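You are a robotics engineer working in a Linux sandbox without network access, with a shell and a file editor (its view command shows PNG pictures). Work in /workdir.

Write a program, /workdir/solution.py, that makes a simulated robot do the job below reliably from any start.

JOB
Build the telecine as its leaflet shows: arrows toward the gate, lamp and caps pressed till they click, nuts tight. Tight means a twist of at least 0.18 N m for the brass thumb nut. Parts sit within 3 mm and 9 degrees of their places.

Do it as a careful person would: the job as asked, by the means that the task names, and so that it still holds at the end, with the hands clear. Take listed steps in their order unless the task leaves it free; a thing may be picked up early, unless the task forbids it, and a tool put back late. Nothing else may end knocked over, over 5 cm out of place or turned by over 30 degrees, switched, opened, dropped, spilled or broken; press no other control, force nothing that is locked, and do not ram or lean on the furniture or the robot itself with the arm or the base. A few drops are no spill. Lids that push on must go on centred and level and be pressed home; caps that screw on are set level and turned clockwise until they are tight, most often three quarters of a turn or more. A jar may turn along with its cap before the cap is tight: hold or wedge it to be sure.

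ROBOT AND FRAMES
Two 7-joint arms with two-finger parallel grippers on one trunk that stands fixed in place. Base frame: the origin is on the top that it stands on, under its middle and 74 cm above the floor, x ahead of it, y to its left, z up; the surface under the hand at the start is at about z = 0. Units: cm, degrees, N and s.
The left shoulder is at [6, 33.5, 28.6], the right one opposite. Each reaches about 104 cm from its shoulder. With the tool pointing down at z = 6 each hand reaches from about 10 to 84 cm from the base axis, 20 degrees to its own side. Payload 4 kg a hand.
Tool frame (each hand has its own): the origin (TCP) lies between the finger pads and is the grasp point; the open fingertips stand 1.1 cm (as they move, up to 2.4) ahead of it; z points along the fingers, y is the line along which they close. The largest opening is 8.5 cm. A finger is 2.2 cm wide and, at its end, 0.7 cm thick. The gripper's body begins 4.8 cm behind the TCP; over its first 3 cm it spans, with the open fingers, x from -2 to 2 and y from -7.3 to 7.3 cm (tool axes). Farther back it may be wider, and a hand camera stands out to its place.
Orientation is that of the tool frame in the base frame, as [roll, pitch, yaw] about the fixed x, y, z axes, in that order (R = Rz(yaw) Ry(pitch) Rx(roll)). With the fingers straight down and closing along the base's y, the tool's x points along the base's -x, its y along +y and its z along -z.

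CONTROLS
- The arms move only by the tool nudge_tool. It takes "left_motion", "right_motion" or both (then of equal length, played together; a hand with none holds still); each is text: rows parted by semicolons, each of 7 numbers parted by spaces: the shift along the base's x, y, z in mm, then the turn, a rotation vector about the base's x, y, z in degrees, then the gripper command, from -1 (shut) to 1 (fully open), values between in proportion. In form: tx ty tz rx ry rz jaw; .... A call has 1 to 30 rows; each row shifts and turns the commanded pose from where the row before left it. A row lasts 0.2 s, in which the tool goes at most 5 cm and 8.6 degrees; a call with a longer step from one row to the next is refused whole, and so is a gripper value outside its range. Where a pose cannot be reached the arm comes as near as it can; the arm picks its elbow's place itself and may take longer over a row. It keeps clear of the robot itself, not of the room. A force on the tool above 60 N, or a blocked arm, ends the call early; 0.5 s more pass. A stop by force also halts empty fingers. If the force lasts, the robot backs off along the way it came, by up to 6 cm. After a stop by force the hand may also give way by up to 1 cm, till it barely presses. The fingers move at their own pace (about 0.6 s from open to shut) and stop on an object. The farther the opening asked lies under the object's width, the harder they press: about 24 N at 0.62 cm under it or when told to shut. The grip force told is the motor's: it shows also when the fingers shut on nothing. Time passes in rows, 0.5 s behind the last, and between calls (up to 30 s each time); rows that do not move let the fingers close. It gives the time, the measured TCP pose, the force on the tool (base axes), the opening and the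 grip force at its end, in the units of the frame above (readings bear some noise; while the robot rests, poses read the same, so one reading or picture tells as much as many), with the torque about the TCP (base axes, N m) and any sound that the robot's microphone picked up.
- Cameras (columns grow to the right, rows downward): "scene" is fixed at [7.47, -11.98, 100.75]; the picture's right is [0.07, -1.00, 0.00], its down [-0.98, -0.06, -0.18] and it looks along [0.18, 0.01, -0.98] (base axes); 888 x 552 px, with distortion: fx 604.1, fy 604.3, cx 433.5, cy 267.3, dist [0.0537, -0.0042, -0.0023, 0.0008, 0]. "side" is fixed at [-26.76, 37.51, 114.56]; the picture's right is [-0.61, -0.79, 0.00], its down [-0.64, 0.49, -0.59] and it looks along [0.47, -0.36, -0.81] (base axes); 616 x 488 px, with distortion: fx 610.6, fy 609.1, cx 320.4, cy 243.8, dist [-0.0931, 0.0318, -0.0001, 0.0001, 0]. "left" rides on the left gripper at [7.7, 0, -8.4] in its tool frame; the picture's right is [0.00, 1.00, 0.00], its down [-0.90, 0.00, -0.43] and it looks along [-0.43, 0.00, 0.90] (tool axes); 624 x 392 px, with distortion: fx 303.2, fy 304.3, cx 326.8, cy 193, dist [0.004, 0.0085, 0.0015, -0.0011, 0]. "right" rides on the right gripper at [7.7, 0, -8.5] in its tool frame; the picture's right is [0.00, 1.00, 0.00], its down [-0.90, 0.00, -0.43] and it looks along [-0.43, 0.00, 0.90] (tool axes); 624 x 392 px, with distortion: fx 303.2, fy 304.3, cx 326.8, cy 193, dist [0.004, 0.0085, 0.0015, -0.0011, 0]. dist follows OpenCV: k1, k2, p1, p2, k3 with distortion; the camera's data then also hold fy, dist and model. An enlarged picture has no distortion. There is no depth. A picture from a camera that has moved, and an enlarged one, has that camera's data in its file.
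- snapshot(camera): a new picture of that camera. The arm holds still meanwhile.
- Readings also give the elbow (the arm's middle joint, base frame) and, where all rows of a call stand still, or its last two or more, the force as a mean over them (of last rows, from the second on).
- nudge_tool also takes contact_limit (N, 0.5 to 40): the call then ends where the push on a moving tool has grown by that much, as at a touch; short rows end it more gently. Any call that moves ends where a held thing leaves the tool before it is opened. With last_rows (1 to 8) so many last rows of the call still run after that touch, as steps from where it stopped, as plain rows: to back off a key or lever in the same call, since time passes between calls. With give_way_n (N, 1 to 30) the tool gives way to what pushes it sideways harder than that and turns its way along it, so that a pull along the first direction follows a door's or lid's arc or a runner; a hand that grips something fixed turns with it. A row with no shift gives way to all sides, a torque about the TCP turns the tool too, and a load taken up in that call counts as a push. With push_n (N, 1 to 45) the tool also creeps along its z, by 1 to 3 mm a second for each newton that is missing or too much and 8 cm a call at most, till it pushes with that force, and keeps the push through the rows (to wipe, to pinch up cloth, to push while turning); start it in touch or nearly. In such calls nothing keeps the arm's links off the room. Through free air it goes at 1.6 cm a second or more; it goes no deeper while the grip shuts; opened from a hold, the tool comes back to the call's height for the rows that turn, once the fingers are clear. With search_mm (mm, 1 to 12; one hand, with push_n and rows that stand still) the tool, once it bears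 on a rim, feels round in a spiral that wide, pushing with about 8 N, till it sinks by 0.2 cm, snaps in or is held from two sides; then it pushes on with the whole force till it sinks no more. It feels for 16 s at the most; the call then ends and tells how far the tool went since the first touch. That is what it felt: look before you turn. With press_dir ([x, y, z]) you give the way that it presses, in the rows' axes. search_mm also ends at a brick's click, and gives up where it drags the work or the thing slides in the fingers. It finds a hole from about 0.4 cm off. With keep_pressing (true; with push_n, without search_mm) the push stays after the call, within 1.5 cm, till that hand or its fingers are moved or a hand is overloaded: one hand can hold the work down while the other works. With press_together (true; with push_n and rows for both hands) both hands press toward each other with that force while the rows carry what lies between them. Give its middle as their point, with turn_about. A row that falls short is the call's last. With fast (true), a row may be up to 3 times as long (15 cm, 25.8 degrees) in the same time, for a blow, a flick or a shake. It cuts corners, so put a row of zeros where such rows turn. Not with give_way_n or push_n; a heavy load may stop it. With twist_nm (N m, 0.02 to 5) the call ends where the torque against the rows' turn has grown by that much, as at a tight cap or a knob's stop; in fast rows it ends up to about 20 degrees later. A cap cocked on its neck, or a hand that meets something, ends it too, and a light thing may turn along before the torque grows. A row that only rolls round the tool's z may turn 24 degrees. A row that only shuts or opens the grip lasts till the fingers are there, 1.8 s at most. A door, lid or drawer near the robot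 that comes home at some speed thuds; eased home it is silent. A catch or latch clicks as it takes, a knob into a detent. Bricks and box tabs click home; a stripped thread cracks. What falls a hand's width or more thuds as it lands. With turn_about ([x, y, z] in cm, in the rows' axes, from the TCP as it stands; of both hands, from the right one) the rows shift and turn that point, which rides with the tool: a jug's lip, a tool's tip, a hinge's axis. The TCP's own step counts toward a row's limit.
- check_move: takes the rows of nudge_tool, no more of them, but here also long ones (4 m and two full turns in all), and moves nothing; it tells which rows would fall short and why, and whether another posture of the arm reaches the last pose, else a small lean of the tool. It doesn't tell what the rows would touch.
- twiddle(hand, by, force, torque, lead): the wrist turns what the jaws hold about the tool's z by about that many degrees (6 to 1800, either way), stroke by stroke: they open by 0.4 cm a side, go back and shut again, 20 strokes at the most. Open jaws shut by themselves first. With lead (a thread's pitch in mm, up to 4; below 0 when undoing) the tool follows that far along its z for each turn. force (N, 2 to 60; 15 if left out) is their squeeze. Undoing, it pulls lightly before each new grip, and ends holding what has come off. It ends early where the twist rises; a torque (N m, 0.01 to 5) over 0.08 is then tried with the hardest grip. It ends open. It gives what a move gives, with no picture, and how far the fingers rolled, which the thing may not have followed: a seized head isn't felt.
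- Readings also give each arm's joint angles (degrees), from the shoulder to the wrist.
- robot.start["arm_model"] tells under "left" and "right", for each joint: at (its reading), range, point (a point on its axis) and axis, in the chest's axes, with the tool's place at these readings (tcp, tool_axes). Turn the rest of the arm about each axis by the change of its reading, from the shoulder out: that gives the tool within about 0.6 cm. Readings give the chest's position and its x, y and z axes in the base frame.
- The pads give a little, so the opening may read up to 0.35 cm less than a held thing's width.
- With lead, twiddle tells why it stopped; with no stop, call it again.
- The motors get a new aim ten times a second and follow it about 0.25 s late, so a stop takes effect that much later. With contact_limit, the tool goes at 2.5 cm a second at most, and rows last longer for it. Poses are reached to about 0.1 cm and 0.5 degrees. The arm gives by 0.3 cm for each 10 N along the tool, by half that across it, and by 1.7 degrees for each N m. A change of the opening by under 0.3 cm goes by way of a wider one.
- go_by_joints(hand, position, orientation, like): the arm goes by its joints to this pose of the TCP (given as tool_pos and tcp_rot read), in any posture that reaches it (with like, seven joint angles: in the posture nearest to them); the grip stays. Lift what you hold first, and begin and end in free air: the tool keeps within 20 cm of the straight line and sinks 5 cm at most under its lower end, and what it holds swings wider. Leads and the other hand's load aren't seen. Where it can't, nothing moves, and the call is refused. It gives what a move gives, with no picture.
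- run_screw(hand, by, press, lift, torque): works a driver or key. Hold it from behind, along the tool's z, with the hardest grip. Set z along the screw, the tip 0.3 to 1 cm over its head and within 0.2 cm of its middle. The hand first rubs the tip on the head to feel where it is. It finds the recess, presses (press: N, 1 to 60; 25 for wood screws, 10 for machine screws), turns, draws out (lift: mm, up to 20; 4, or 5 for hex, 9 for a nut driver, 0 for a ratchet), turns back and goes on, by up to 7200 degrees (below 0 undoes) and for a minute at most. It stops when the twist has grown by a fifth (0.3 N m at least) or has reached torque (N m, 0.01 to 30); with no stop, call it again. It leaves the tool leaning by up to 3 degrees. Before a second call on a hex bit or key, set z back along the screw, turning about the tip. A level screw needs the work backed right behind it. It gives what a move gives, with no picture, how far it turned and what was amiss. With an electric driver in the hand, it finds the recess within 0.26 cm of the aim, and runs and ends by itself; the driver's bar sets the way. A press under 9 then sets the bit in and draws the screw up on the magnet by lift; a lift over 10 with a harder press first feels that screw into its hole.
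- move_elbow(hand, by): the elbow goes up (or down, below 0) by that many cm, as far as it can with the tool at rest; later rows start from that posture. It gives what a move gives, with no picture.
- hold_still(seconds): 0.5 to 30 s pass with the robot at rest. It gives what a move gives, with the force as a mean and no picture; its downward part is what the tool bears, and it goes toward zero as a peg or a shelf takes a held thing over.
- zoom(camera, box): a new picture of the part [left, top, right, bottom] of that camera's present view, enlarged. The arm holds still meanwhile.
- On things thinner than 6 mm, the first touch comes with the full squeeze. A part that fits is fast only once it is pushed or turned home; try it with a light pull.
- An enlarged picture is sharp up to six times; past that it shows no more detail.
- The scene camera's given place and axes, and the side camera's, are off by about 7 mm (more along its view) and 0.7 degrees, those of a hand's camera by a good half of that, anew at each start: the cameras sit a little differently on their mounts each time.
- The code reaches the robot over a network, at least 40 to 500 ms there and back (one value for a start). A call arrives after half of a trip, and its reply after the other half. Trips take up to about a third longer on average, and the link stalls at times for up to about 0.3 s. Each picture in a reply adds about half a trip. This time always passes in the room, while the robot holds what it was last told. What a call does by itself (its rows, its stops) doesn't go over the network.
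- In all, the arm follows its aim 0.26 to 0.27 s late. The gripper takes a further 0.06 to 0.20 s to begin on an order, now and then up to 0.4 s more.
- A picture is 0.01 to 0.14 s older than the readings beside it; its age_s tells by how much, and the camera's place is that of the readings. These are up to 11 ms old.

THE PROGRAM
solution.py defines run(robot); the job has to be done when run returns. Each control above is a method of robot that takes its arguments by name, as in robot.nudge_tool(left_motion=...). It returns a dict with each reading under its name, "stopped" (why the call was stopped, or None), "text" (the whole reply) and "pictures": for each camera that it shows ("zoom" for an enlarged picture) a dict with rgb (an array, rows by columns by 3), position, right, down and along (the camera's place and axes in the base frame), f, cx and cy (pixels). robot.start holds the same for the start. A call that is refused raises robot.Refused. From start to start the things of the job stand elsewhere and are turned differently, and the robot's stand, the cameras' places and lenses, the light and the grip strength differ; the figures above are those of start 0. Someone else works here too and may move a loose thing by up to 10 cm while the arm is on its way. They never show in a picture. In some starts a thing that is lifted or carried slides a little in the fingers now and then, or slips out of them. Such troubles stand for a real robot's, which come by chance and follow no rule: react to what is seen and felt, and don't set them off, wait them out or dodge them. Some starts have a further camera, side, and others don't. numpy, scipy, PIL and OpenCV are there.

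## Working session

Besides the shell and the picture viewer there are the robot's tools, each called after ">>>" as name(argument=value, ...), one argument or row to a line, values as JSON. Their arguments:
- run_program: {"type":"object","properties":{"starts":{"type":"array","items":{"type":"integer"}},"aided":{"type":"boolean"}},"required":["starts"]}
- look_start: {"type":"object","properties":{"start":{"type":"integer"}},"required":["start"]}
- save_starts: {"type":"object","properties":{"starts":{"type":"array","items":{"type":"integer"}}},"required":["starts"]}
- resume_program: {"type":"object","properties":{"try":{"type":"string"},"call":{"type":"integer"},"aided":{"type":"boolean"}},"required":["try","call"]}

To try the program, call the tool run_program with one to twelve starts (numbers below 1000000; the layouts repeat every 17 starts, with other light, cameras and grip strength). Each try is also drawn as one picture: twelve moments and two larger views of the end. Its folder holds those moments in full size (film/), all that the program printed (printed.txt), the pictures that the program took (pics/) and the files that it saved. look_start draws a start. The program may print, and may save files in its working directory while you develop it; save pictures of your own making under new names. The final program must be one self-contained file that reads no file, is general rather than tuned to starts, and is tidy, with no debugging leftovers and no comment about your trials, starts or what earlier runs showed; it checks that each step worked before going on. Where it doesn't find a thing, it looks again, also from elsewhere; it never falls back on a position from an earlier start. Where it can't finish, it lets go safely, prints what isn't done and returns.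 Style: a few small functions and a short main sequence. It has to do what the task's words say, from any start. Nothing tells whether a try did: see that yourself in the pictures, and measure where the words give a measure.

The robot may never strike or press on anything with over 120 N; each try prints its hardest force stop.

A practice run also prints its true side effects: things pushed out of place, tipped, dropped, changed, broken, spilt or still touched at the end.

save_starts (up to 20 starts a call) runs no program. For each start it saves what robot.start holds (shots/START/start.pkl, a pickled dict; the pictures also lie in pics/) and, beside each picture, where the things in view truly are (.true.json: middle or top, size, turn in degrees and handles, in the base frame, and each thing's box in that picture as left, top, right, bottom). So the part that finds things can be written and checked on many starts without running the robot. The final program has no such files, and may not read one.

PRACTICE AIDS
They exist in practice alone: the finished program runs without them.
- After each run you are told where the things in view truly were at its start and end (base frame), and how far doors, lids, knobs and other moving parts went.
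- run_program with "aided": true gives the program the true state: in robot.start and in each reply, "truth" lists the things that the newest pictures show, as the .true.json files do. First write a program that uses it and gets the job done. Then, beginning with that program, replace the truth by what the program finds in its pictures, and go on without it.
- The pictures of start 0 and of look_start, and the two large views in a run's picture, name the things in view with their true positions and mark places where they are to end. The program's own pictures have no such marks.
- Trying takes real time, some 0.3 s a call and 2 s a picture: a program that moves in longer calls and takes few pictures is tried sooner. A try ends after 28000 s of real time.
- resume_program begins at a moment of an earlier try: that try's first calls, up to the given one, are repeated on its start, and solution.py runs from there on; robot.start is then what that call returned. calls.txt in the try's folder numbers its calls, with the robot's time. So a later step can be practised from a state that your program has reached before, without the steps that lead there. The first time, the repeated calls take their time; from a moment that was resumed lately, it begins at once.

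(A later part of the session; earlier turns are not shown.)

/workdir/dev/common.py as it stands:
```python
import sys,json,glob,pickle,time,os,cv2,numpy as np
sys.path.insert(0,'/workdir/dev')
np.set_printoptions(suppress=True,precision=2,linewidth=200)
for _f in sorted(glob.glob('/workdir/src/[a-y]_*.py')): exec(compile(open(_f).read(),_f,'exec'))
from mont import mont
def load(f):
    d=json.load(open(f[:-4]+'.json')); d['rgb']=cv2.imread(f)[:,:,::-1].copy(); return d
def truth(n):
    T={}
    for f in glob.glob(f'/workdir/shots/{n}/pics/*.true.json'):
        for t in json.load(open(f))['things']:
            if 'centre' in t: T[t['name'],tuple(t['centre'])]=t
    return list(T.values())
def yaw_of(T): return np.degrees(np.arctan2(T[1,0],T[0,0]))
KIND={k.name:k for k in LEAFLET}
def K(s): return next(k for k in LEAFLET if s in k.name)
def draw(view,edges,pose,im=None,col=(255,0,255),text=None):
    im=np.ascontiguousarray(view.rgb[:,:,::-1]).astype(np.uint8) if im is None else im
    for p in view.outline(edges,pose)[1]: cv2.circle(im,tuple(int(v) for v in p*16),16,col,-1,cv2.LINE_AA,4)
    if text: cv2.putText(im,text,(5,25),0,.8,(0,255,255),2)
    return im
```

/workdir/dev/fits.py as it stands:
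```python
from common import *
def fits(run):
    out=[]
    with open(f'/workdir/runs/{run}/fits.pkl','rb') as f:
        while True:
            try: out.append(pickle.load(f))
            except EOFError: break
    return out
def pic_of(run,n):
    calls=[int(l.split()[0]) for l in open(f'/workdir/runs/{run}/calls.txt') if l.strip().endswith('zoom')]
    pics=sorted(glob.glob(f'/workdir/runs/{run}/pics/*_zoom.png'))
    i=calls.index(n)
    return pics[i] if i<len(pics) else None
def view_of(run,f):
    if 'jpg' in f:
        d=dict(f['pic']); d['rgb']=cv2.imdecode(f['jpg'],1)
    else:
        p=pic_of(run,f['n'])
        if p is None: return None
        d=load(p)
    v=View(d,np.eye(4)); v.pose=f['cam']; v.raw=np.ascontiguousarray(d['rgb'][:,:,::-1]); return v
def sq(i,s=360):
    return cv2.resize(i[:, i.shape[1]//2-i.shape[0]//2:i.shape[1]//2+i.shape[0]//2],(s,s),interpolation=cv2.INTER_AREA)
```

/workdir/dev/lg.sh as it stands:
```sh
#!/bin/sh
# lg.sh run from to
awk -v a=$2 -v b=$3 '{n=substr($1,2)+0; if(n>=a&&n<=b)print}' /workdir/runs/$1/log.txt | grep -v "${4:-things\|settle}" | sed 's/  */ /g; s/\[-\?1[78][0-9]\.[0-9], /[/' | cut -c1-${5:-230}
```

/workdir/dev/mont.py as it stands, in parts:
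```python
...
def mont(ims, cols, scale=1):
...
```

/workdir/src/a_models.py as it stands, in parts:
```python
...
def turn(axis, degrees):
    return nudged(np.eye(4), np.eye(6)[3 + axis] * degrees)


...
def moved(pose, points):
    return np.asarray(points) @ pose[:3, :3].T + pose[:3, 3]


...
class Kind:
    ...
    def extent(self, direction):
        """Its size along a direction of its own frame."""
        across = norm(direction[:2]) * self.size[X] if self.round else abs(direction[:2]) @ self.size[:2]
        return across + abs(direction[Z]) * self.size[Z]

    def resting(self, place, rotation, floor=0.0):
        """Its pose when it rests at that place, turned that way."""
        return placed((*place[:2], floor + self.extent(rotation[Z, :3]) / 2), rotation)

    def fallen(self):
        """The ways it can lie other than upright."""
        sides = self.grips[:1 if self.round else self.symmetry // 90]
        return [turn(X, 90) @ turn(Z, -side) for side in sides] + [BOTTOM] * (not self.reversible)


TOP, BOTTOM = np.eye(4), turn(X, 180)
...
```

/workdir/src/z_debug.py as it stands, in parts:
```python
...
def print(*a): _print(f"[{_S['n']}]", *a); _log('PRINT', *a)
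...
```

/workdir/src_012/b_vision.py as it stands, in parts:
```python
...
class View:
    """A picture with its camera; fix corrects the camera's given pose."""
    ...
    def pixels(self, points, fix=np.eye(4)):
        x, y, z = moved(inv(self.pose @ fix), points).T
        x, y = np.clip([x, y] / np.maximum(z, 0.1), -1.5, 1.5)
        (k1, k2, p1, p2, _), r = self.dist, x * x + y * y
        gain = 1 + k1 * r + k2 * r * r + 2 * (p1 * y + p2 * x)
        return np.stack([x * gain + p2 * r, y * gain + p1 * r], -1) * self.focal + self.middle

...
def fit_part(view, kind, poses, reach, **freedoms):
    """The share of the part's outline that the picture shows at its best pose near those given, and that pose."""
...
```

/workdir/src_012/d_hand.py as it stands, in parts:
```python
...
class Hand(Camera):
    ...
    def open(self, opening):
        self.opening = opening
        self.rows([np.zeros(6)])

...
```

>>> run_program(
  starts=[17,18,19,24,28,30,31,32,33],
  aided=true,
)

```text
start 17: the program ran to its end; ended at 940 s after 487 calls; force stops 0; side effects: none; picture: runs/014_start17/film.png
truly, at the start (base frame, cm): telecine base middle [31.5, -13.0, 4.1], turned -90.0 degrees; white guide roller middle [30.8, 21.0, 1.2], turned -135.0 degrees; orange cleaning roller middle [45.6, -26.5, 1.2], turned -94.0 degrees; steel sprocket middle [46.9, 2.3, 1.2], turned -160.0 degrees; white guide roller middle [17.2, -1.4, 1.2], turned 52.0 degrees; orange cleaning roller middle [17.0, -33.9, 1.2], turned 113.0 degrees; steel sprocket middle [24.9, 8.4, 1.2], turned -80.0 degrees; red film gate middle [31.0, 8.7, 2.0], turned 158.0 degrees; green lens block middle [49.0, -19.1, 1.6], turned 53.0 degrees; black roller cap middle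 [20.3, -14.8, 0.8], turned 121.0 degrees; brass thumb nut middle [40.7, 5.9, 0.7], turned -91.0 degrees; black roller cap middle [18.0, -26.8, 0.8], turned 2.0 degrees; brass thumb nut middle [49.4, 8.0, 0.7], turned -132.0 degrees; blue lamp block middle [38.2, -40.8, 1.6], turned 63.0 degrees; telecine leaflet middle [63.7, -12.9, 13.3], turned -87.0 degrees; black trackball ring middle [42.0, 29.5, 0.9], turned 90.0 degrees
truly, at the end (base frame, cm): telecine base middle [31.5, -13.0, 4.1], turned -90.0 degrees; white guide roller middle [36.6, -7.4, 5.4], turned -159.0 degrees; orange cleaning roller middle [11.1, -29.7, 1.8], turned -135.0 degrees; steel sprocket middle [29.7, -6.7, 5.7], turned -179.0 degrees; white guide roller middle [26.1, -1.8, 5.7], turned 67.0 degrees; orange cleaning roller middle [17.0, -33.9, 1.2], turned 113.0 degrees; steel sprocket middle [21.3, 6.8, 1.2], turned -63.0 degrees; red film gate middle [33.2, -4.5, 4.9], turned 127.0 degrees; green lens block middle [32.0, 9.4, 1.6], turned 71.0 degrees; black roller cap middle [35.7, -3.3, 7.9], turned 143.0 degrees; brass thumb nut middle [29.7, -6.7, 8.2], turned -90.0 degrees; black roller cap middle [27.0, -7.4, 5.0], turned -52.0 degrees; brass thumb nut middle [42.5, 8.2, 0.7], turned -148.0 degrees; blue lamp block middle [48.5, -8.9, 1.2], turned -9.0 degrees; telecine leaflet middle [63.7, -12.9, 13.3], turned -87.0 degrees; tripod pan bar middle [23.1, -81.1, 37.6], turned to 0.0 degrees (shut -30.0, open 30.0)
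truly, parts that move: tripod pan bar turns from -30 (shut) to 30 (open) degrees: 0 at the start, 0 to 0 on the way, 0 at the end; tripod pan base turns from -90 (shut) to 90 (open) degrees: 0 at the start, 0 to 0 on the way, 0 at the end
[77] steel s d 2 z 1.2 tilt 0
[141] brass t d 0 z 0.7 tilt 0
[177] red fil d 4 z 6.0 tilt 45
[213] green l d 0 z 1.6 tilt 0
[249] blue la d 16 z 1.2 tilt 90
[306] the orange cleaning roller does not go home
[345] orange  d 28 z 1.8 tilt 90
[417] black r d 3 z 5.0 tilt 180
[481] white g d 0 z 5.4 tilt 0
[487] END t 938.6 wall 1476 cpu 36

start 18: the program ran to its end; ended at 914 s after 490 calls; force stops 0; side effects: none; picture: runs/014_start18/film.png
truly, at the start (base frame, cm): telecine base middle [30.5, -9.0, 4.1], turned -4.0 degrees; white guide roller middle [2.2, 13.3, 1.2], turned 91.0 degrees; orange cleaning roller middle [38.8, -30.5, 1.2], turned 118.0 degrees; steel sprocket middle [41.4, 24.0, 1.2], turned -121.0 degrees; white guide roller middle [51.7, 28.0, 1.2], turned -140.0 degrees; orange cleaning roller middle [28.1, 10.8, 1.2], turned -50.0 degrees; steel sprocket middle [23.7, 3.7, 1.2], turned 162.0 degrees; red film gate middle [41.4, 17.0, 2.0], turned -68.0 degrees; green lens block middle [42.8, -23.7, 1.6], turned 167.0 degrees; black roller cap middle [22.0, -37.2, 0.8], turned -83.0 degrees; brass thumb nut middle [17.8, 4.5, 0.7], turned 137.0 degrees; black roller cap middle [2.6, -12.7, 0.8], turned -147.0 degrees; brass thumb nut middle [37.4, 4.7, 0.7], turned -133.0 degrees; blue lamp block middle [30.4, -23.2, 1.6], turned 138.0 degrees; telecine leaflet middle [62.4, 2.0, 13.3], turned -96.0 degrees
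truly, at the end (base frame, cm): telecine base middle [30.5, -9.0, 4.1], turned -4.0 degrees; white guide roller middle [18.9, -13.6, 5.7], turned 12.0 degrees; orange cleaning roller middle [38.2, 26.1, 1.2], turned 101.0 degrees; steel sprocket middle [20.6, -26.2, 1.6], turned -132.0 degrees; white guide roller middle [35.3, -4.1, 5.3], turned -169.0 degrees; orange cleaning roller middle [21.1, -4.2, 5.7], turned -105.0 degrees; steel sprocket middle [24.1, -10.3, 5.7], turned 176.0 degrees; red film gate middle [30.5, -9.0, 6.2], turned -4.0 degrees; green lens block middle [51.5, 17.8, 1.3], turned 146.0 degrees; black roller cap middle [23.4, -14.9, 5.0], turned -60.0 degrees; brass thumb nut middle [36.7, -11.2, 8.2], turned 149.0 degrees; black roller cap middle [21.1, -4.1, 7.9], turned -121.0 degrees; brass thumb nut middle [24.1, -10.4, 8.2], turned -153.0 degrees; blue lamp block middle [34.6, -34.1, 1.6], turned 127.0 degrees; telecine leaflet middle [62.5, 2.0, 13.3], turned -96.0 degrees; tripod pan bar middle [23.1, -71.2, 37.6], turned to 0.0 degrees (shut -30.0, open 30.0)
truly, parts that move: tripod pan bar turns from -30 (shut) to 30 (open) degrees: 0 at the start, 0 to 0 on the way, 0 at the end
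[87] steel s d 1 z 1.6 tilt 90
[227] green l d 15 z 1.3 tilt 90
[269] blue la d 26 z 1.6 tilt 180
[343] orange  d 33 z 1.2 tilt 180
[411] black r d 1 z 5.0 tilt 0
[484] white g d 6 z 5.3 tilt 90
[490] END t 912.9 wall 1445 cpu 36

start 19: the program ran to its end; ended at 581 s after 406 calls; force stops 0; side effects: none; picture: runs/014_start19/film.png
truly, at the start (base frame, cm): telecine base middle [31.0, -17.5, 4.1], turned -90.0 degrees; white guide roller middle [34.2, 22.0, 1.2], turned -76.0 degrees; orange cleaning roller middle [18.7, -39.3, 1.2], turned 176.0 degrees; steel sprocket middle [37.6, 0.3, 1.2], turned 116.0 degrees; white guide roller middle [31.7, 6.4, 1.2], turned -77.0 degrees; orange cleaning roller middle [37.4, -41.3, 1.2], turned -170.0 degrees; steel sprocket middle [15.4, 0.8, 1.2], turned -122.0 degrees; red film gate middle [29.3, 15.4, 2.0], turned -41.0 degrees; green lens block middle [42.8, -39.7, 1.6], turned -107.0 degrees; black roller cap middle [16.5, -24.3, 0.8], turned -38.0 degrees; brass thumb nut middle [13.3, -8.8, 0.7], turned -110.0 degrees; black roller cap middle [17.4, -15.4, 0.8], turned 11.0 degrees; brass thumb nut middle [39.4, 11.8, 0.7], turned -66.0 degrees; blue lamp block middle [18.2, -30.4, 1.6], turned -87.0 degrees; telecine leaflet middle [61.0, -17.3, 13.3], turned -81.0 degrees; black trackball ring middle [42.0, 29.5, 0.9], turned 90.0 degrees
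truly, at the end (base frame, cm): telecine base middle [31.0, -17.5, 4.1], turned -90.0 degrees; white guide roller middle [25.6, -28.7, 5.7], turned -121.0 degrees; orange cleaning roller middle [18.7, -39.3, 1.2], turned 176.0 degrees; steel sprocket middle [32.3, -12.7, 5.4], turned -34.0 degrees; white guide roller middle [25.6, -6.3, 5.7], turned -91.0 degrees; orange cleaning roller middle [37.4, -41.3, 1.2], turned -170.0 degrees; steel sprocket middle [29.3, -11.2, 5.7], turned 180.0 degrees; red film gate middle [24.4, -0.3, 0.7], turned -178.0 degrees; green lens block middle [48.4, -37.3, 1.6], turned -104.0 degrees; black roller cap middle [35.3, -7.9, 7.9], turned -11.0 degrees; brass thumb nut middle [29.3, -11.2, 8.2], turned -134.0 degrees; black roller cap middle [15.2, -15.1, 0.8], turned 11.0 degrees; brass thumb nut middle [36.4, -28.8, 4.9], turned -116.0 degrees; blue lamp block middle [46.4, -20.3, 1.6], turned -25.0 degrees; telecine leaflet middle [61.0, -17.3, 13.3], turned -81.0 degrees; tripod pan bar middle [23.1, -81.1, 37.6], turned to 0.0 degrees (shut -30.0, open 30.0)
truly, parts that move: tripod pan bar turns from -30 (shut) to 30 (open) degrees: 0 at the start, 0 to 0 on the way, 0 at the end
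[80] steel s d 3 z 5.4 tilt 180
[151] brass t d 1 z 4.9 tilt 0
[187] red fil d 7 z 0.7 tilt 90
[207] the fingers missed the green lens block
[250] blue la d 14 z 1.6 tilt 0
[262] the left arm found no way
[265] the left arm found no way
[336] black r d 3 z 0.8 tilt 0
[406] END t 581.0 wall 996 cpu 32

start 24: the program ran to its end; ended at 845 s after 442 calls; force stops 0; side effects: none; picture: runs/014_start24/film.png
truly, at the start (base frame, cm): telecine base middle [24.4, -15.4, 4.1], turned -13.0 degrees; white guide roller middle [19.2, 3.5, 1.2], turned -131.0 degrees; orange cleaning roller middle [19.2, -31.0, 1.2], turned 105.0 degrees; steel sprocket middle [7.9, 13.5, 1.2], turned 4.0 degrees; white guide roller middle [16.4, 8.7, 1.2], turned 117.0 degrees; orange cleaning roller middle [45.9, -23.0, 1.2], turned 30.0 degrees; steel sprocket middle [21.8, 21.4, 1.2], turned 114.0 degrees; red film gate middle [33.9, 2.2, 2.0], turned 160.0 degrees; green lens block middle [29.5, -29.7, 1.6], turned -37.0 degrees; black roller cap middle [24.6, 5.4, 0.8], turned -81.0 degrees; brass thumb nut middle [43.5, 16.0, 0.7], turned 9.0 degrees; black roller cap middle [47.4, -6.7, 0.8], turned -74.0 degrees; brass thumb nut middle [33.1, 12.2, 0.7], turned 120.0 degrees; blue lamp block middle [40.3, -34.9, 1.6], turned -79.0 degrees; telecine leaflet middle [61.1, -11.5, 13.3], turned -89.0 degrees; black trackball ring middle [42.0, 39.5, 0.9], turned 90.0 degrees
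truly, at the end (base frame, cm): telecine base middle [24.4, -15.4, 4.1], turned -13.0 degrees; white guide roller middle [12.3, -18.2, 5.7], turned -117.0 degrees; orange cleaning roller middle [31.4, 0.7, 1.2], turned 128.0 degrees; steel sprocket middle [17.9, -15.7, 5.7], turned 77.0 degrees; white guide roller middle [14.9, -19.1, 5.3], turned 78.0 degrees; orange cleaning roller middle [15.9, -9.2, 5.7], turned 85.0 degrees; steel sprocket middle [26.2, 8.3, 1.2], turned 122.0 degrees; red film gate middle [-1.4, -7.5, 0.7], turned -45.0 degrees; green lens block middle [23.5, -19.6, 5.8], turned -13.0 degrees; black roller cap middle [15.9, -9.1, 7.9], turned -109.0 degrees; brass thumb nut middle [43.5, 16.0, 0.7], turned 9.0 degrees; black roller cap middle [19.4, -1.1, 0.8], turned -83.0 degrees; brass thumb nut middle [31.6, 16.5, 0.7], turned 135.0 degrees; blue lamp block middle [12.8, -28.3, 1.2], turned -116.0 degrees; white trackball ring middle [33.0, 39.5, 0.9], turned 90.0 degrees
truly, parts that move: tripod pan bar turns from -30 (shut) to 30 (open) degrees: 0 at the start, 0 to 0 on the way, 0 at the end
[89] steel s d 8 z 1.2 tilt 0
[110] the fingers missed the brass thumb nut
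[142] brass t d 2 z 0.7 tilt 0
[178] red fil d 19 z 0.7 tilt 90
[244] blue la d 12 z 1.2 tilt 90
[307] orange  d 1 z 1.2 tilt 0
[371] black r d 10 z 0.8 tilt 90
[436] white g d 7 z 5.3 tilt 90
[442] END t 844.1 wall 1304 cpu 35

start 28: the program ran to its end; ended at 682 s after 425 calls; force stops 0; side effects: none; picture: runs/014_start28/film.png
truly, at the start (base frame, cm): telecine base middle [31.5, -3.0, 4.1], turned -90.0 degrees; white guide roller middle [12.2, 2.4, 1.2], turned -158.0 degrees; orange cleaning roller middle [46.0, -2.0, 1.2], turned 118.0 degrees; steel sprocket middle [45.9, 21.6, 1.2], turned -118.0 degrees; white guide roller middle [16.7, 18.5, 1.2], turned 179.0 degrees; orange cleaning roller middle [14.5, -3.8, 1.2], turned 102.0 degrees; steel sprocket middle [25.1, 29.2, 1.2], turned -53.0 degrees; red film gate middle [34.5, 25.0, 2.0], turned 144.0 degrees; green lens block middle [17.7, -29.5, 1.6], turned 79.0 degrees; black roller cap middle [23.9, -23.3, 0.8], turned -61.0 degrees; brass thumb nut middle [29.1, 22.6, 0.7], turned 84.0 degrees; black roller cap middle [28.3, -22.2, 0.8], turned 16.0 degrees; brass thumb nut middle [41.9, 31.1, 0.7], turned -46.0 degrees; blue lamp block middle [15.1, -11.4, 1.6], turned 145.0 degrees; black trackball ring middle [42.0, 39.5, 0.9], turned 90.0 degrees; telecine leaflet middle [62.0, 2.1, 13.3], turned -96.0 degrees
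truly, at the end (base frame, cm): telecine base middle [31.5, -3.0, 4.1], turned -90.0 degrees; white guide roller middle [16.5, -4.6, 1.2], turned -174.0 degrees; orange cleaning roller middle [35.7, 6.7, 5.7], turned 140.0 degrees; steel sprocket middle [29.7, 3.3, 5.7], turned -179.0 degrees; white guide roller middle [26.1, 8.2, 5.7], turned 171.0 degrees; orange cleaning roller middle [32.7, 18.9, 1.2], turned 166.0 degrees; steel sprocket middle [28.8, -5.7, 5.9], turned -118.0 degrees; red film gate middle [34.5, 3.5, 6.2], turned 122.0 degrees; green lens block middle [44.0, -11.1, 1.3], turned 82.0 degrees; black roller cap middle [35.7, -12.7, 7.9], turned -54.0 degrees; brass thumb nut middle [48.3, 8.3, 0.7], turned 63.0 degrees; black roller cap middle [35.7, 6.7, 7.9], turned 38.0 degrees; brass thumb nut middle [29.7, 3.3, 8.2], turned -101.0 degrees; blue lamp block middle [7.3, -7.7, 1.6], turned 147.0 degrees; white trackball ring middle [33.0, 39.5, 0.9], turned 90.0 degrees
truly, parts that move: tripod pan bar turns from -30 (shut) to 30 (open) degrees: 0 at the start, 0 to 0 on the way, 0 at the end
[86] steel s d 0 z 5.9 tilt 21
[150] brass t d 12 z 0.7 tilt 180
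[187] lost red film gate
[217] green l d 11 z 1.3 tilt 90
[238] the fingers missed the blue lamp block
[298] orange  d 1 z 1.2 tilt 0
[419] white g d 2 z 1.2 tilt 0
[425] END t 681.8 wall 1160 cpu 33

start 30: the program ran to its end; ended at 696 s after 459 calls; force stops 0; side effects: none; picture: runs/014_start30/film.png
truly, at the start (base frame, cm): telecine base middle [31.5, -3.0, 4.1], turned -90.0 degrees; white guide roller middle [29.3, 28.9, 1.2], turned -12.0 degrees; orange cleaning roller middle [11.8, 1.8, 1.2], turned -159.0 degrees; steel sprocket middle [19.5, 16.2, 1.2], turned -178.0 degrees; white guide roller middle [19.1, 22.9, 1.2], turned 91.0 degrees; orange cleaning roller middle [46.1, 3.8, 1.2], turned -2.0 degrees; steel sprocket middle [44.3, 18.2, 1.2], turned -178.0 degrees; red film gate middle [43.3, -7.8, 2.0], turned 96.0 degrees; green lens block middle [46.0, -19.1, 1.6], turned 12.0 degrees; black roller cap middle [34.3, -31.0, 0.8], turned 103.0 degrees; brass thumb nut middle [19.1, 6.5, 0.7], turned -175.0 degrees; black roller cap middle [41.8, -23.7, 0.8], turned -31.0 degrees; brass thumb nut middle [35.9, 15.1, 0.7], turned -129.0 degrees; blue lamp block middle [18.3, -11.7, 1.6], turned -83.0 degrees; black trackball ring middle [42.0, 39.5, 0.9], turned 90.0 degrees; telecine leaflet middle [64.5, 3.4, 13.3], turned -92.0 degrees
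truly, at the end (base frame, cm): telecine base middle [31.5, -3.0, 4.1], turned -90.0 degrees; white guide roller middle [26.1, -14.2, 5.7], turned -71.0 degrees; orange cleaning roller middle [42.8, -16.4, 1.9], turned 62.0 degrees; steel sprocket middle [29.7, 3.3, 5.7], turned -180.0 degrees; white guide roller middle [26.1, 8.2, 5.7], turned 76.0 degrees; orange cleaning roller middle [35.7, 6.7, 5.7], turned 0.0 degrees; steel sprocket middle [29.7, -9.3, 5.7], turned 90.0 degrees; red film gate middle [51.1, -10.3, 0.7], turned 25.0 degrees; green lens block middle [40.6, -19.5, 1.6], turned 10.0 degrees; black roller cap middle [14.9, -1.2, 0.8], turned 131.0 degrees; brass thumb nut middle [29.7, 3.3, 8.2], turned -161.0 degrees; black roller cap middle [35.7, 6.7, 7.9], turned 6.0 degrees; brass thumb nut middle [30.0, 19.3, 0.7], turned -148.0 degrees; blue lamp block middle [12.6, -11.4, 1.6], turned -140.0 degrees; tripod pan bar middle [23.1, -71.1, 37.6], turned to 0.0 degrees (shut -30.0, open 30.0); telecine leaflet middle [64.5, 3.4, 13.3], turned -92.0 degrees
truly, parts that move: tripod pan bar turns from -30 (shut) to 30 (open) degrees: 0 at the start, 0 to 0 on the way, 0 at the end
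[157] brass t d 2 z 0.7 tilt 0
[193] red fil d 12 z 0.7 tilt 90
[220] the fingers missed the green lens block
[253] blue la d 3 z 1.6 tilt 0
[317] orange  d 13 z 1.9 tilt 90
[384] black r d 1 z 0.8 tilt 0
[459] END t 696.0 wall 1186 cpu 34

start 31: the program ran to its end; ended at 773 s after 460 calls; force stops 0; side effects: none; picture: runs/014_start31/film.png
truly, at the start (base frame, cm): telecine base middle [25.5, -6.4, 4.1], turned -92.0 degrees; white guide roller middle [10.5, -11.4, 1.2], turned 154.0 degrees; orange cleaning roller middle [37.1, -38.5, 1.2], turned 120.0 degrees; steel sprocket middle [41.1, 5.0, 1.2], turned 157.0 degrees; white guide roller middle [42.9, -3.9, 1.2], turned 93.0 degrees; orange cleaning roller middle [17.0, -34.4, 1.2], turned 173.0 degrees; steel sprocket middle [10.5, 19.0, 1.2], turned -3.0 degrees; red film gate middle [16.8, 15.3, 2.0], turned 36.0 degrees; green lens block middle [39.4, -13.9, 1.6], turned 171.0 degrees; black roller cap middle [29.1, -28.3, 0.8], turned -40.0 degrees; brass thumb nut middle [38.8, 11.7, 0.7], turned 17.0 degrees; black roller cap middle [5.2, -22.4, 0.8], turned 58.0 degrees; brass thumb nut middle [29.3, 26.2, 0.7], turned -124.0 degrees; blue lamp block middle [24.7, -32.9, 1.6], turned -19.0 degrees; telecine leaflet middle [58.7, -9.3, 13.3], turned -90.0 degrees; black trackball ring middle [37.0, 34.5, 0.9], turned 90.0 degrees
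truly, at the end (base frame, cm): telecine base middle [25.5, -6.4, 4.1], turned -92.0 degrees; white guide roller middle [11.7, -13.1, 1.1], turned 156.0 degrees; orange cleaning roller middle [37.1, -38.5, 1.2], turned 120.0 degrees; steel sprocket middle [24.0, -0.1, 5.7], turned 88.0 degrees; white guide roller middle [42.9, -3.9, 1.2], turned 93.0 degrees; orange cleaning roller middle [30.1, -33.2, 1.2], turned 180.0 degrees; steel sprocket middle [22.8, 2.9, 5.8], turned 39.0 degrees; red film gate middle [6.5, -0.2, 2.0], turned 120.0 degrees; green lens block middle [31.7, 4.7, 5.8], turned -142.0 degrees; black roller cap middle [30.0, 3.2, 7.8], turned 12.0 degrees; brass thumb nut middle [23.9, -0.1, 8.2], turned 18.0 degrees; black roller cap middle [11.7, -17.2, 0.8], turned -134.0 degrees; brass thumb nut middle [17.5, -9.0, 4.9], turned 129.0 degrees; blue lamp block middle [31.4, 11.0, 1.7], turned 115.0 degrees; tripod pan bar middle [18.1, -76.1, 37.6], turned to 0.0 degrees (shut -30.0, open 30.0); tripod pan base middle [20.0, -80.0, 32.0], turned to 0.0 degrees (shut -90.0, open 90.0)
truly, parts that move: tripod pan bar turns from -30 (shut) to 30 (open) degrees: 0 at the start, 0 to 0 on the way, 0 at the end; tripod pan base turns from -90 (shut) to 90 (open) degrees: 0 at the start, 0 to 0 on the way, 0 at the end
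[94] steel s d 1 z 5.8 tilt 90
[163] brass t d 10 z 4.9 tilt 180
[200] red fil d 14 z 2.0 tilt 180
[241] lost green lens block
[273] lost blue lamp block
[323] the orange cleaning roller does not go home
[362] orange  d 16 z 1.2 tilt 0
[429] black r d 5 z 0.8 tilt 180
[450] the left arm did not arrive
[458] no hand can take the white guide roller
[460] END t 772.8 wall 1369 cpu 34

start 32: the program ran to its end; ended at 786 s after 470 calls; force stops 0; side effects: none; picture: runs/014_start32/film.png
truly, at the start (base frame, cm): telecine base middle [29.1, -6.1, 4.1], turned 87.0 degrees; white guide roller middle [30.8, 14.3, 1.2], turned -67.0 degrees; orange cleaning roller middle [16.0, -22.1, 1.2], turned 166.0 degrees; steel sprocket middle [44.5, 9.1, 1.2], turned 120.0 degrees; white guide roller middle [45.0, -1.2, 1.2], turned 17.0 degrees; orange cleaning roller middle [13.5, -14.8, 1.2], turned 111.0 degrees; steel sprocket middle [49.8, 23.3, 1.2], turned -7.0 degrees; red film gate middle [12.2, 7.2, 2.0], turned -136.0 degrees; green lens block middle [19.4, -30.2, 1.6], turned 158.0 degrees; black roller cap middle [41.2, -43.5, 0.8], turned 107.0 degrees; brass thumb nut middle [36.1, 14.2, 0.7], turned 50.0 degrees; black roller cap middle [43.0, -15.6, 0.8], turned -86.0 degrees; brass thumb nut middle [7.1, -6.4, 0.7], turned -166.0 degrees; blue lamp block middle [33.7, -36.9, 1.6], turned -156.0 degrees; telecine leaflet middle [61.0, -7.8, 13.3], turned -96.0 degrees; white trackball ring middle [33.0, 29.5, 0.9], turned 90.0 degrees
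truly, at the end (base frame, cm): telecine base middle [29.1, -6.1, 4.1], turned 87.0 degrees; white guide roller middle [28.3, 15.7, 1.2], turned -53.0 degrees; orange cleaning roller middle [28.0, 1.2, 5.4], turned -178.0 degrees; steel sprocket middle [30.6, -12.5, 5.7], turned 177.0 degrees; white guide roller middle [33.9, -17.5, 5.7], turned 8.0 degrees; orange cleaning roller middle [12.8, -14.3, 1.2], turned 118.0 degrees; steel sprocket middle [25.9, -14.2, 5.8], turned -125.0 degrees; red film gate middle [42.6, -19.4, 0.7], turned -49.0 degrees; green lens block middle [24.3, -9.7, 5.5], turned 157.0 degrees; black roller cap middle [12.0, -4.8, 0.8], turned -171.0 degrees; brass thumb nut middle [26.7, -7.3, 5.7], turned 38.0 degrees; black roller cap middle [24.4, -15.5, 7.8], turned -100.0 degrees; brass thumb nut middle [30.6, -12.5, 8.2], turned -150.0 degrees; blue lamp block middle [14.2, 10.7, 1.6], turned -95.0 degrees; grey trackball ring middle [24.0, 29.5, 0.9], turned 90.0 degrees; white trackball ring middle [33.0, 29.5, 0.9], turned 90.0 degrees
truly, parts that move: tripod pan bar turns from -30 (shut) to 30 (open) degrees: 0 at the start, 0 to 0 on the way, 0 at the end; tripod pan base turns from -90 (shut) to 90 (open) degrees: 0 at the start, 0 to 0 on the way, 0 at the end
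[90] steel s d 8 z 5.7 tilt 90
[162] brass t d 1 z 5.7 tilt 20
[198] red fil d 9 z 0.7 tilt 90
[234] green l d 4 z 5.5 tilt 90
[271] blue la d 0 z 1.6 tilt 0
[293] the left arm did not arrive
[325] orange  d 0 z 5.4 tilt 0
[395] black r d 1 z 0.8 tilt 0
[464] white g d 1 z 1.2 tilt 0
[470] END t 786.0 wall 1240 cpu 33

start 33: the program ran to its end; ended at 839 s after 486 calls; force stops 0; side effects: none; picture: runs/014_start33/film.png
truly, at the start (base frame, cm): telecine base middle [31.5, -3.0, 4.1], turned -90.0 degrees; white guide roller middle [44.9, 11.0, 1.2], turned 48.0 degrees; orange cleaning roller middle [44.5, -17.5, 1.2], turned 46.0 degrees; steel sprocket middle [11.5, -2.2, 1.2], turned -77.0 degrees; white guide roller middle [17.1, 17.1, 1.2], turned -11.0 degrees; orange cleaning roller middle [18.8, -14.9, 1.2], turned -178.0 degrees; steel sprocket middle [18.0, -5.1, 1.2], turned -124.0 degrees; red film gate middle [47.0, -8.8, 2.0], turned 15.0 degrees; green lens block middle [39.7, -29.3, 1.6], turned -165.0 degrees; black roller cap middle [31.5, -30.1, 0.8], turned -80.0 degrees; brass thumb nut middle [42.6, 26.2, 0.7], turned 34.0 degrees; black roller cap middle [39.3, -23.9, 0.8], turned 154.0 degrees; brass thumb nut middle [26.3, 14.2, 0.7], turned 69.0 degrees; blue lamp block middle [20.7, -20.7, 1.6], turned 142.0 degrees; telecine leaflet middle [63.4, -8.8, 13.3], turned -96.0 degrees
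truly, at the end (base frame, cm): telecine base middle [31.5, -3.0, 4.1], turned -90.0 degrees; white guide roller middle [32.5, -12.4, 5.3], turned -162.0 degrees; orange cleaning roller middle [35.7, 6.7, 5.7], turned 77.0 degrees; steel sprocket middle [29.7, 3.3, 5.7], turned -90.0 degrees; white guide roller middle [26.1, 8.2, 5.7], turned -33.0 degrees; orange cleaning roller middle [37.1, 1.1, 5.4], turned -139.0 degrees; steel sprocket middle [16.7, -2.6, 1.5], turned -98.0 degrees; red film gate middle [18.3, 0.0, 2.2], turned -132.0 degrees; green lens block middle [29.8, 6.7, 5.8], turned -95.0 degrees; black roller cap middle [37.2, -23.8, 0.8], turned -83.0 degrees; brass thumb nut middle [39.6, 26.0, 0.7], turned -67.0 degrees; black roller cap middle [35.7, 6.7, 7.9], turned -172.0 degrees; brass thumb nut middle [29.7, 3.3, 8.2], turned 61.0 degrees; blue lamp block middle [29.9, 12.9, 1.2], turned -166.0 degrees; tripod pan bar middle [23.1, -71.1, 37.6], turned to 0.0 degrees (shut -30.0, open 30.0); telecine leaflet middle [63.4, -8.8, 13.3], turned -96.0 degrees
truly, parts that move: tripod pan bar turns from -30 (shut) to 30 (open) degrees: 0 at the start, 0 to 0 on the way, 0 at the end
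[81] steel s d 2 z 1.6 tilt 90
[158] brass t d 19 z 0.7 tilt 180
[195] red fil d 8 z 2.2 tilt 90
[231] green l d 0 z 5.8 tilt 0
[268] blue la d 6 z 1.2 tilt 90
[344] orange  d 5 z 5.4 tilt 180
[421] black r d 3 z 0.8 tilt 0
[486] lost white guide roller
[486] END t 837.9 wall 1370 cpu 33
```

```bash
cd /workdir/dev && cat > drops.py <<'E'
from fits import *
def unpack(p):
    d=dict(p['pic']); d['rgb']=cv2.imdecode(p['png'],1); v=View(d,np.eye(4)); v.pose=p['cam']; v.raw=np.ascontiguousarray(d['rgb'][:,:,::-1]); return v
def drops():
    out=[]
    for fn in sorted(glob.glob('/workdir/runs/*/drops.pkl')):
        with open(fn,'rb') as f:
            while True:
                try: out.append(dict(pickle.load(f),run=fn.split('/')[-2]))
                except EOFError: break
    return out
E
python3 - <<'E'
from drops import *
D=drops(); ims=[]
print(len(D),[len(d['close']) for d in D])
for i,d in enumerate(D):
    if d['close']:
        im=sq(unpack(d['close'][0][1]).raw,180); cv2.putText(im,f"{i} t{d['truth']['tilt']}",(3,14),0,.5,(0,255,255),1); ims.append(im)
cv2.imwrite('/workdir/view/a.png',mont(ims,10))
E
cd ..; dev/lg.sh 014_start19 250 266 settle 300
```

```text
56 [2, 2, 2, 2, 3, 1, 2, 2, 2, 3, 2, 2, 2, 2, 2, 2, 2, 3, 2, 2, 2, 1, 1, 2, 2, 2, 2, 2, 2, 2, 2, 2, 3, 2, 2, 2, 2, 2, 3, 2, 2, 2, 2, 2, 2, 2, 2, 3, 2, 2, 2, 2, 2, 2, 2, 2]
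[250 382] PRINT blue la d 14 z 1.6 tilt 0
[251 385] . l swing/swing [46.32, -20.65, 14.97] [0.1, 59.8] F [0.3, 0.2, 0.6] w 8.49 0.0 q[ 53. 59. 2. 39. -2. 82. -112.]
[254 388] . l swing/swing [33.73, 17.07, 44.98] [0.1, 60.2] F [-0.2, 0.6, 0.0] w 8.49 0.0 q[ 31. 1. 2. 79. -0. 100. -90.]
[255 402] . l swing/swing [46.32, -20.73, 15.02] [0.0, 150.1] F [0.3, 0.1, -0.1] w 8.49 0.1 q[ 52. 59. -2. 39. 2. 82. 156.]
[258 407] . l swing/swing [46.32, -20.7, 15.02] [0.0, -120.2] F [0.8, -0.1, 0.6] w 8.49 0.1 q[53. 59. -0. 39. 0. 82. 67.]
[259 412] . l swing/swing [46.37, -20.65, 15.01] [0.1, -29.8] F [0.0, 0.2, -0.2] w 8.49 0.0 q[ 53. 59. 2. 39. -2. 82. -22.]
[262 412] things pla(34,22,2.7) red(24,-0,4.5) ora(37,-41,3.9) ora(19,-39,4.1) gre(48,-38,3.6) blu(47,-21,2.9) pla(16,-24,1.7) pla(17,-15,1.7) pla(32,6,2.7) pla(42,29,6.1)
[262 412] PRINT the left arm found no way
[263 414] . l recover/move [46.37, -20.65, 15.0] [0.1, -29.8] F [0.0, -0.3, -0.4] w 8.49 0.0 
[264 415] . l recover/move [46.37, -20.66, 15.0] [0.1, -29.8] F [-0.3, 0.5, 0.2] w 8.49 0.1 
[265 415] things pla(34,22,2.7) red(24,-0,4.5) ora(37,-41,3.9) ora(19,-39,4.1) gre(48,-38,3.6) blu(47,-21,2.9) pla(16,-24,1.7) pla(17,-15,1.7) pla(32,6,2.7) pla(42,29,6.1)
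[265 415] PRINT the left arm found no way
[266 416] . l recover/move [46.37, -20.66, 15.0] [0.1, -29.8] F [-0.2, 0.0, 0.1] w 8.49 0.1 
```

View /workdir/view/a.png

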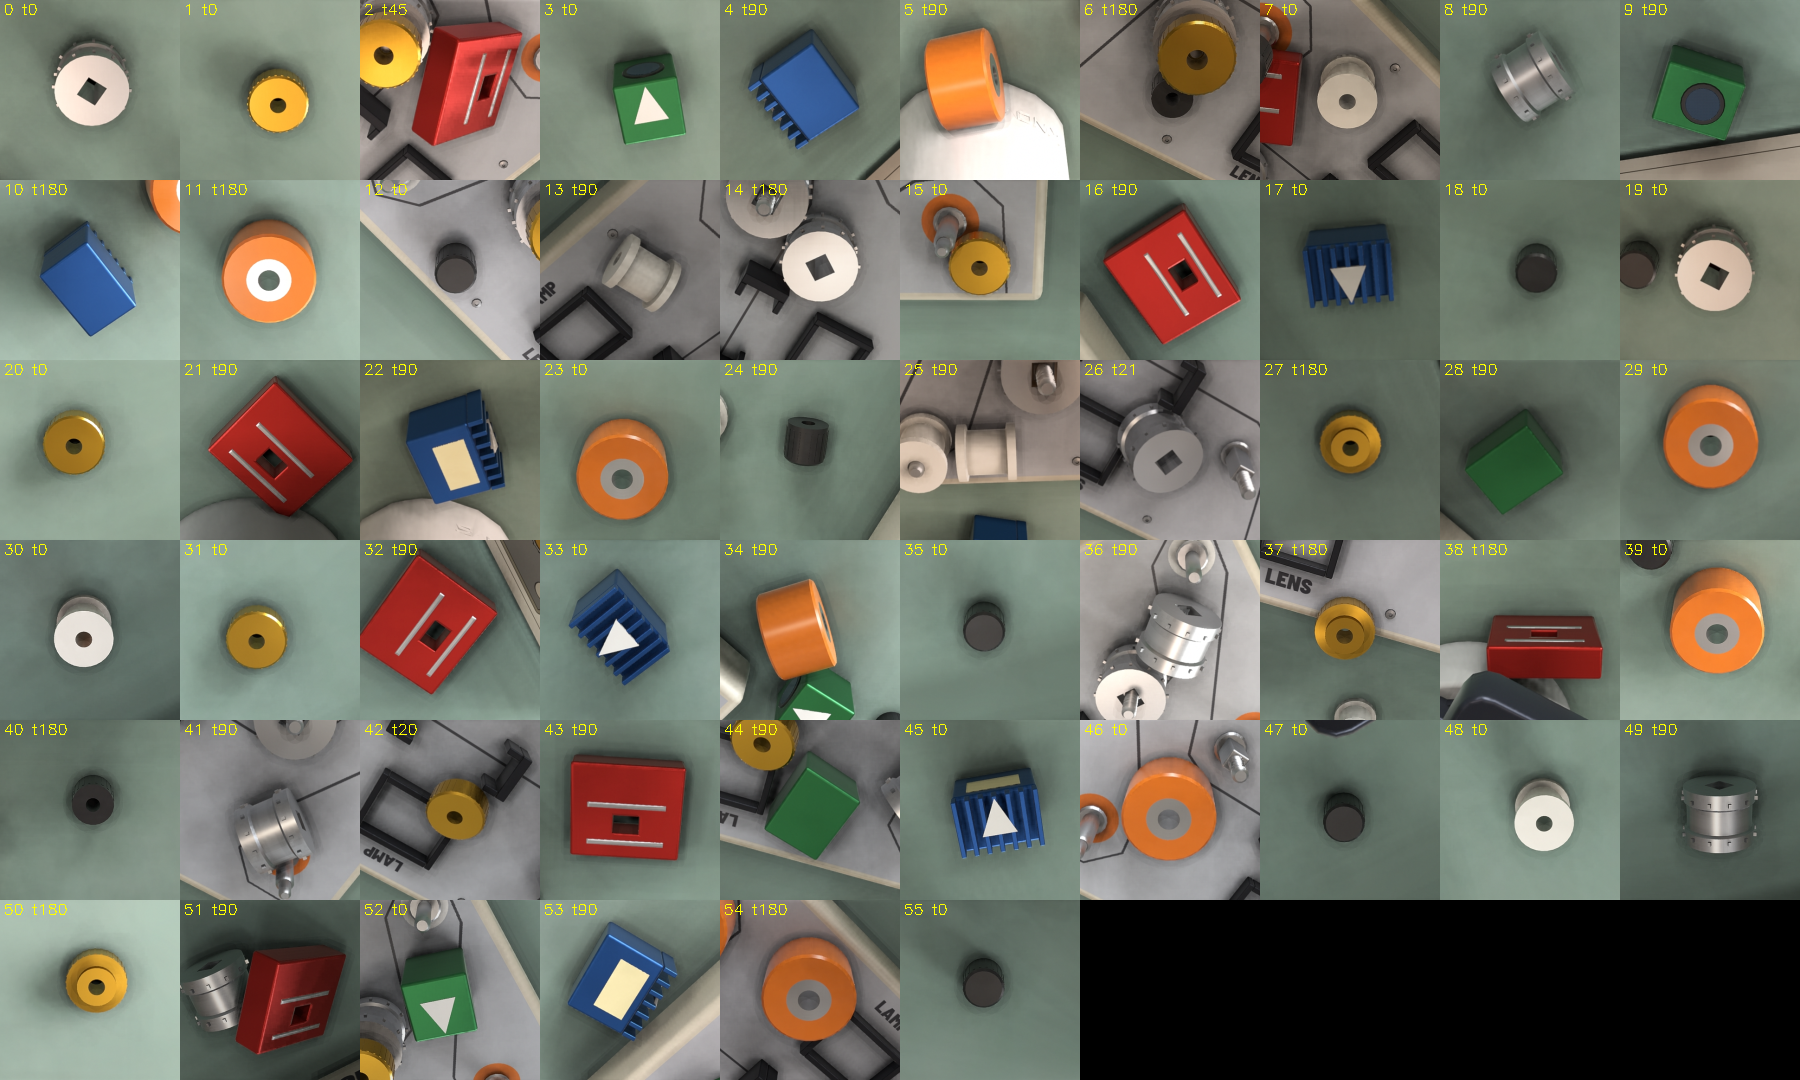

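```bash
cd /workdir/dev && grep "^\[3[67] " ../runs/013_start10/log.txt | cut -c1-150; grep "^\[3[0-4] " ../runs/013_start10/log.txt | cut -c1-150| tail -2; python3 - <<'E'
from drops import *
D=drops(); ims=[]
for i,vi in ((53,0),(22,0),(9,0),(43,0),(8,0),(49,1),(25,0),(34,0),(24,0),(27,0),(40,0),(45,0)):
    d=D[i]; k=KIND[d['kind']]; v=unpack(d['close'][min(vi,len(d['close'])-1)][1]); t=d['truth']; c=np.array(t['centre'])
    rests=[r for r in [TOP]+k.fallen() if abs(np.degrees(np.arccos(r[2,2]))-t['tilt'])<10 and abs(k.extent(r[2,:3])/2-c[2]%4.2)<.2]
    fl=4.2*(c[2]>4)
    s,p=max((fit_part(v,k,[k.resting(c,turn(Z,y)@r,fl) for y in np.arange(0,360,7.5)],.4) for r in rests),key=lambda x:x[0])
    sight=moved(inv(p),v.pose[:3,3]); g=np.arange(-2.5,2.5,1/70); U,V=np.meshgrid(g,-g)
    if abs(p[2,2])>.9: n=np.array([0,0,np.sign(p[2,2])]); o=n*k.size[2]/2; e1=np.array([1,0,0.]); e2=np.array([0,1,0.])
    else:
        n=sight*[1,1,0]/norm(sight[:2]) if k.round else p[2,:3].round(); o=0*n if k.round else n*k.extent(n)/2; e2=np.array([0,0,1.]); e1=np.cross(e2,n)
    px=v.pixels(moved(p,(o+U[...,None]*e1+V[...,None]*e2).reshape(-1,3))).reshape(*U.shape,2).astype(np.float32)
    im=cv2.remap((255*(v.raw/255)**.7).astype(np.uint8),px[...,0],px[...,1],cv2.INTER_CUBIC)
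    for a in range(0,351,35):
        for b in range(0,351,35): cv2.circle(im,(a,b),1,(255,0,255) if (a-175)%70 or (b-175)%70 else (0,255,255),-1)
    cv2.putText(im,f'{i} n{n.round(0)}',(3,14),0,.5,(0,255,255),1); ims.append(im)
cv2.imwrite('/workdir/view/a.png',mont(ims,4))
E
```

```text
[37 82]   fit check_grip steel sprocket 0.81 [ 31.91 -19.56  13.49] y2.5 t1.4 up 1 d [ 0.29  0.02  0.01  0.15  4.12 -0.63]
[32 78]    . r pick_up/move [39.65, 5.92, 15.01] [180.0, 0.1, -53.8] F [-0.2, 0.2, -0.8] w 3.09 33.5 
[33 82]    . r swing/swing [31.78, -19.09, 15.06] [-179.8, 0.2, -73.2] F [-0.9, -0.3, -0.6] w 3.04 34.2 q[  30.   12.    2.  127.   -1.   41. -100.]
```

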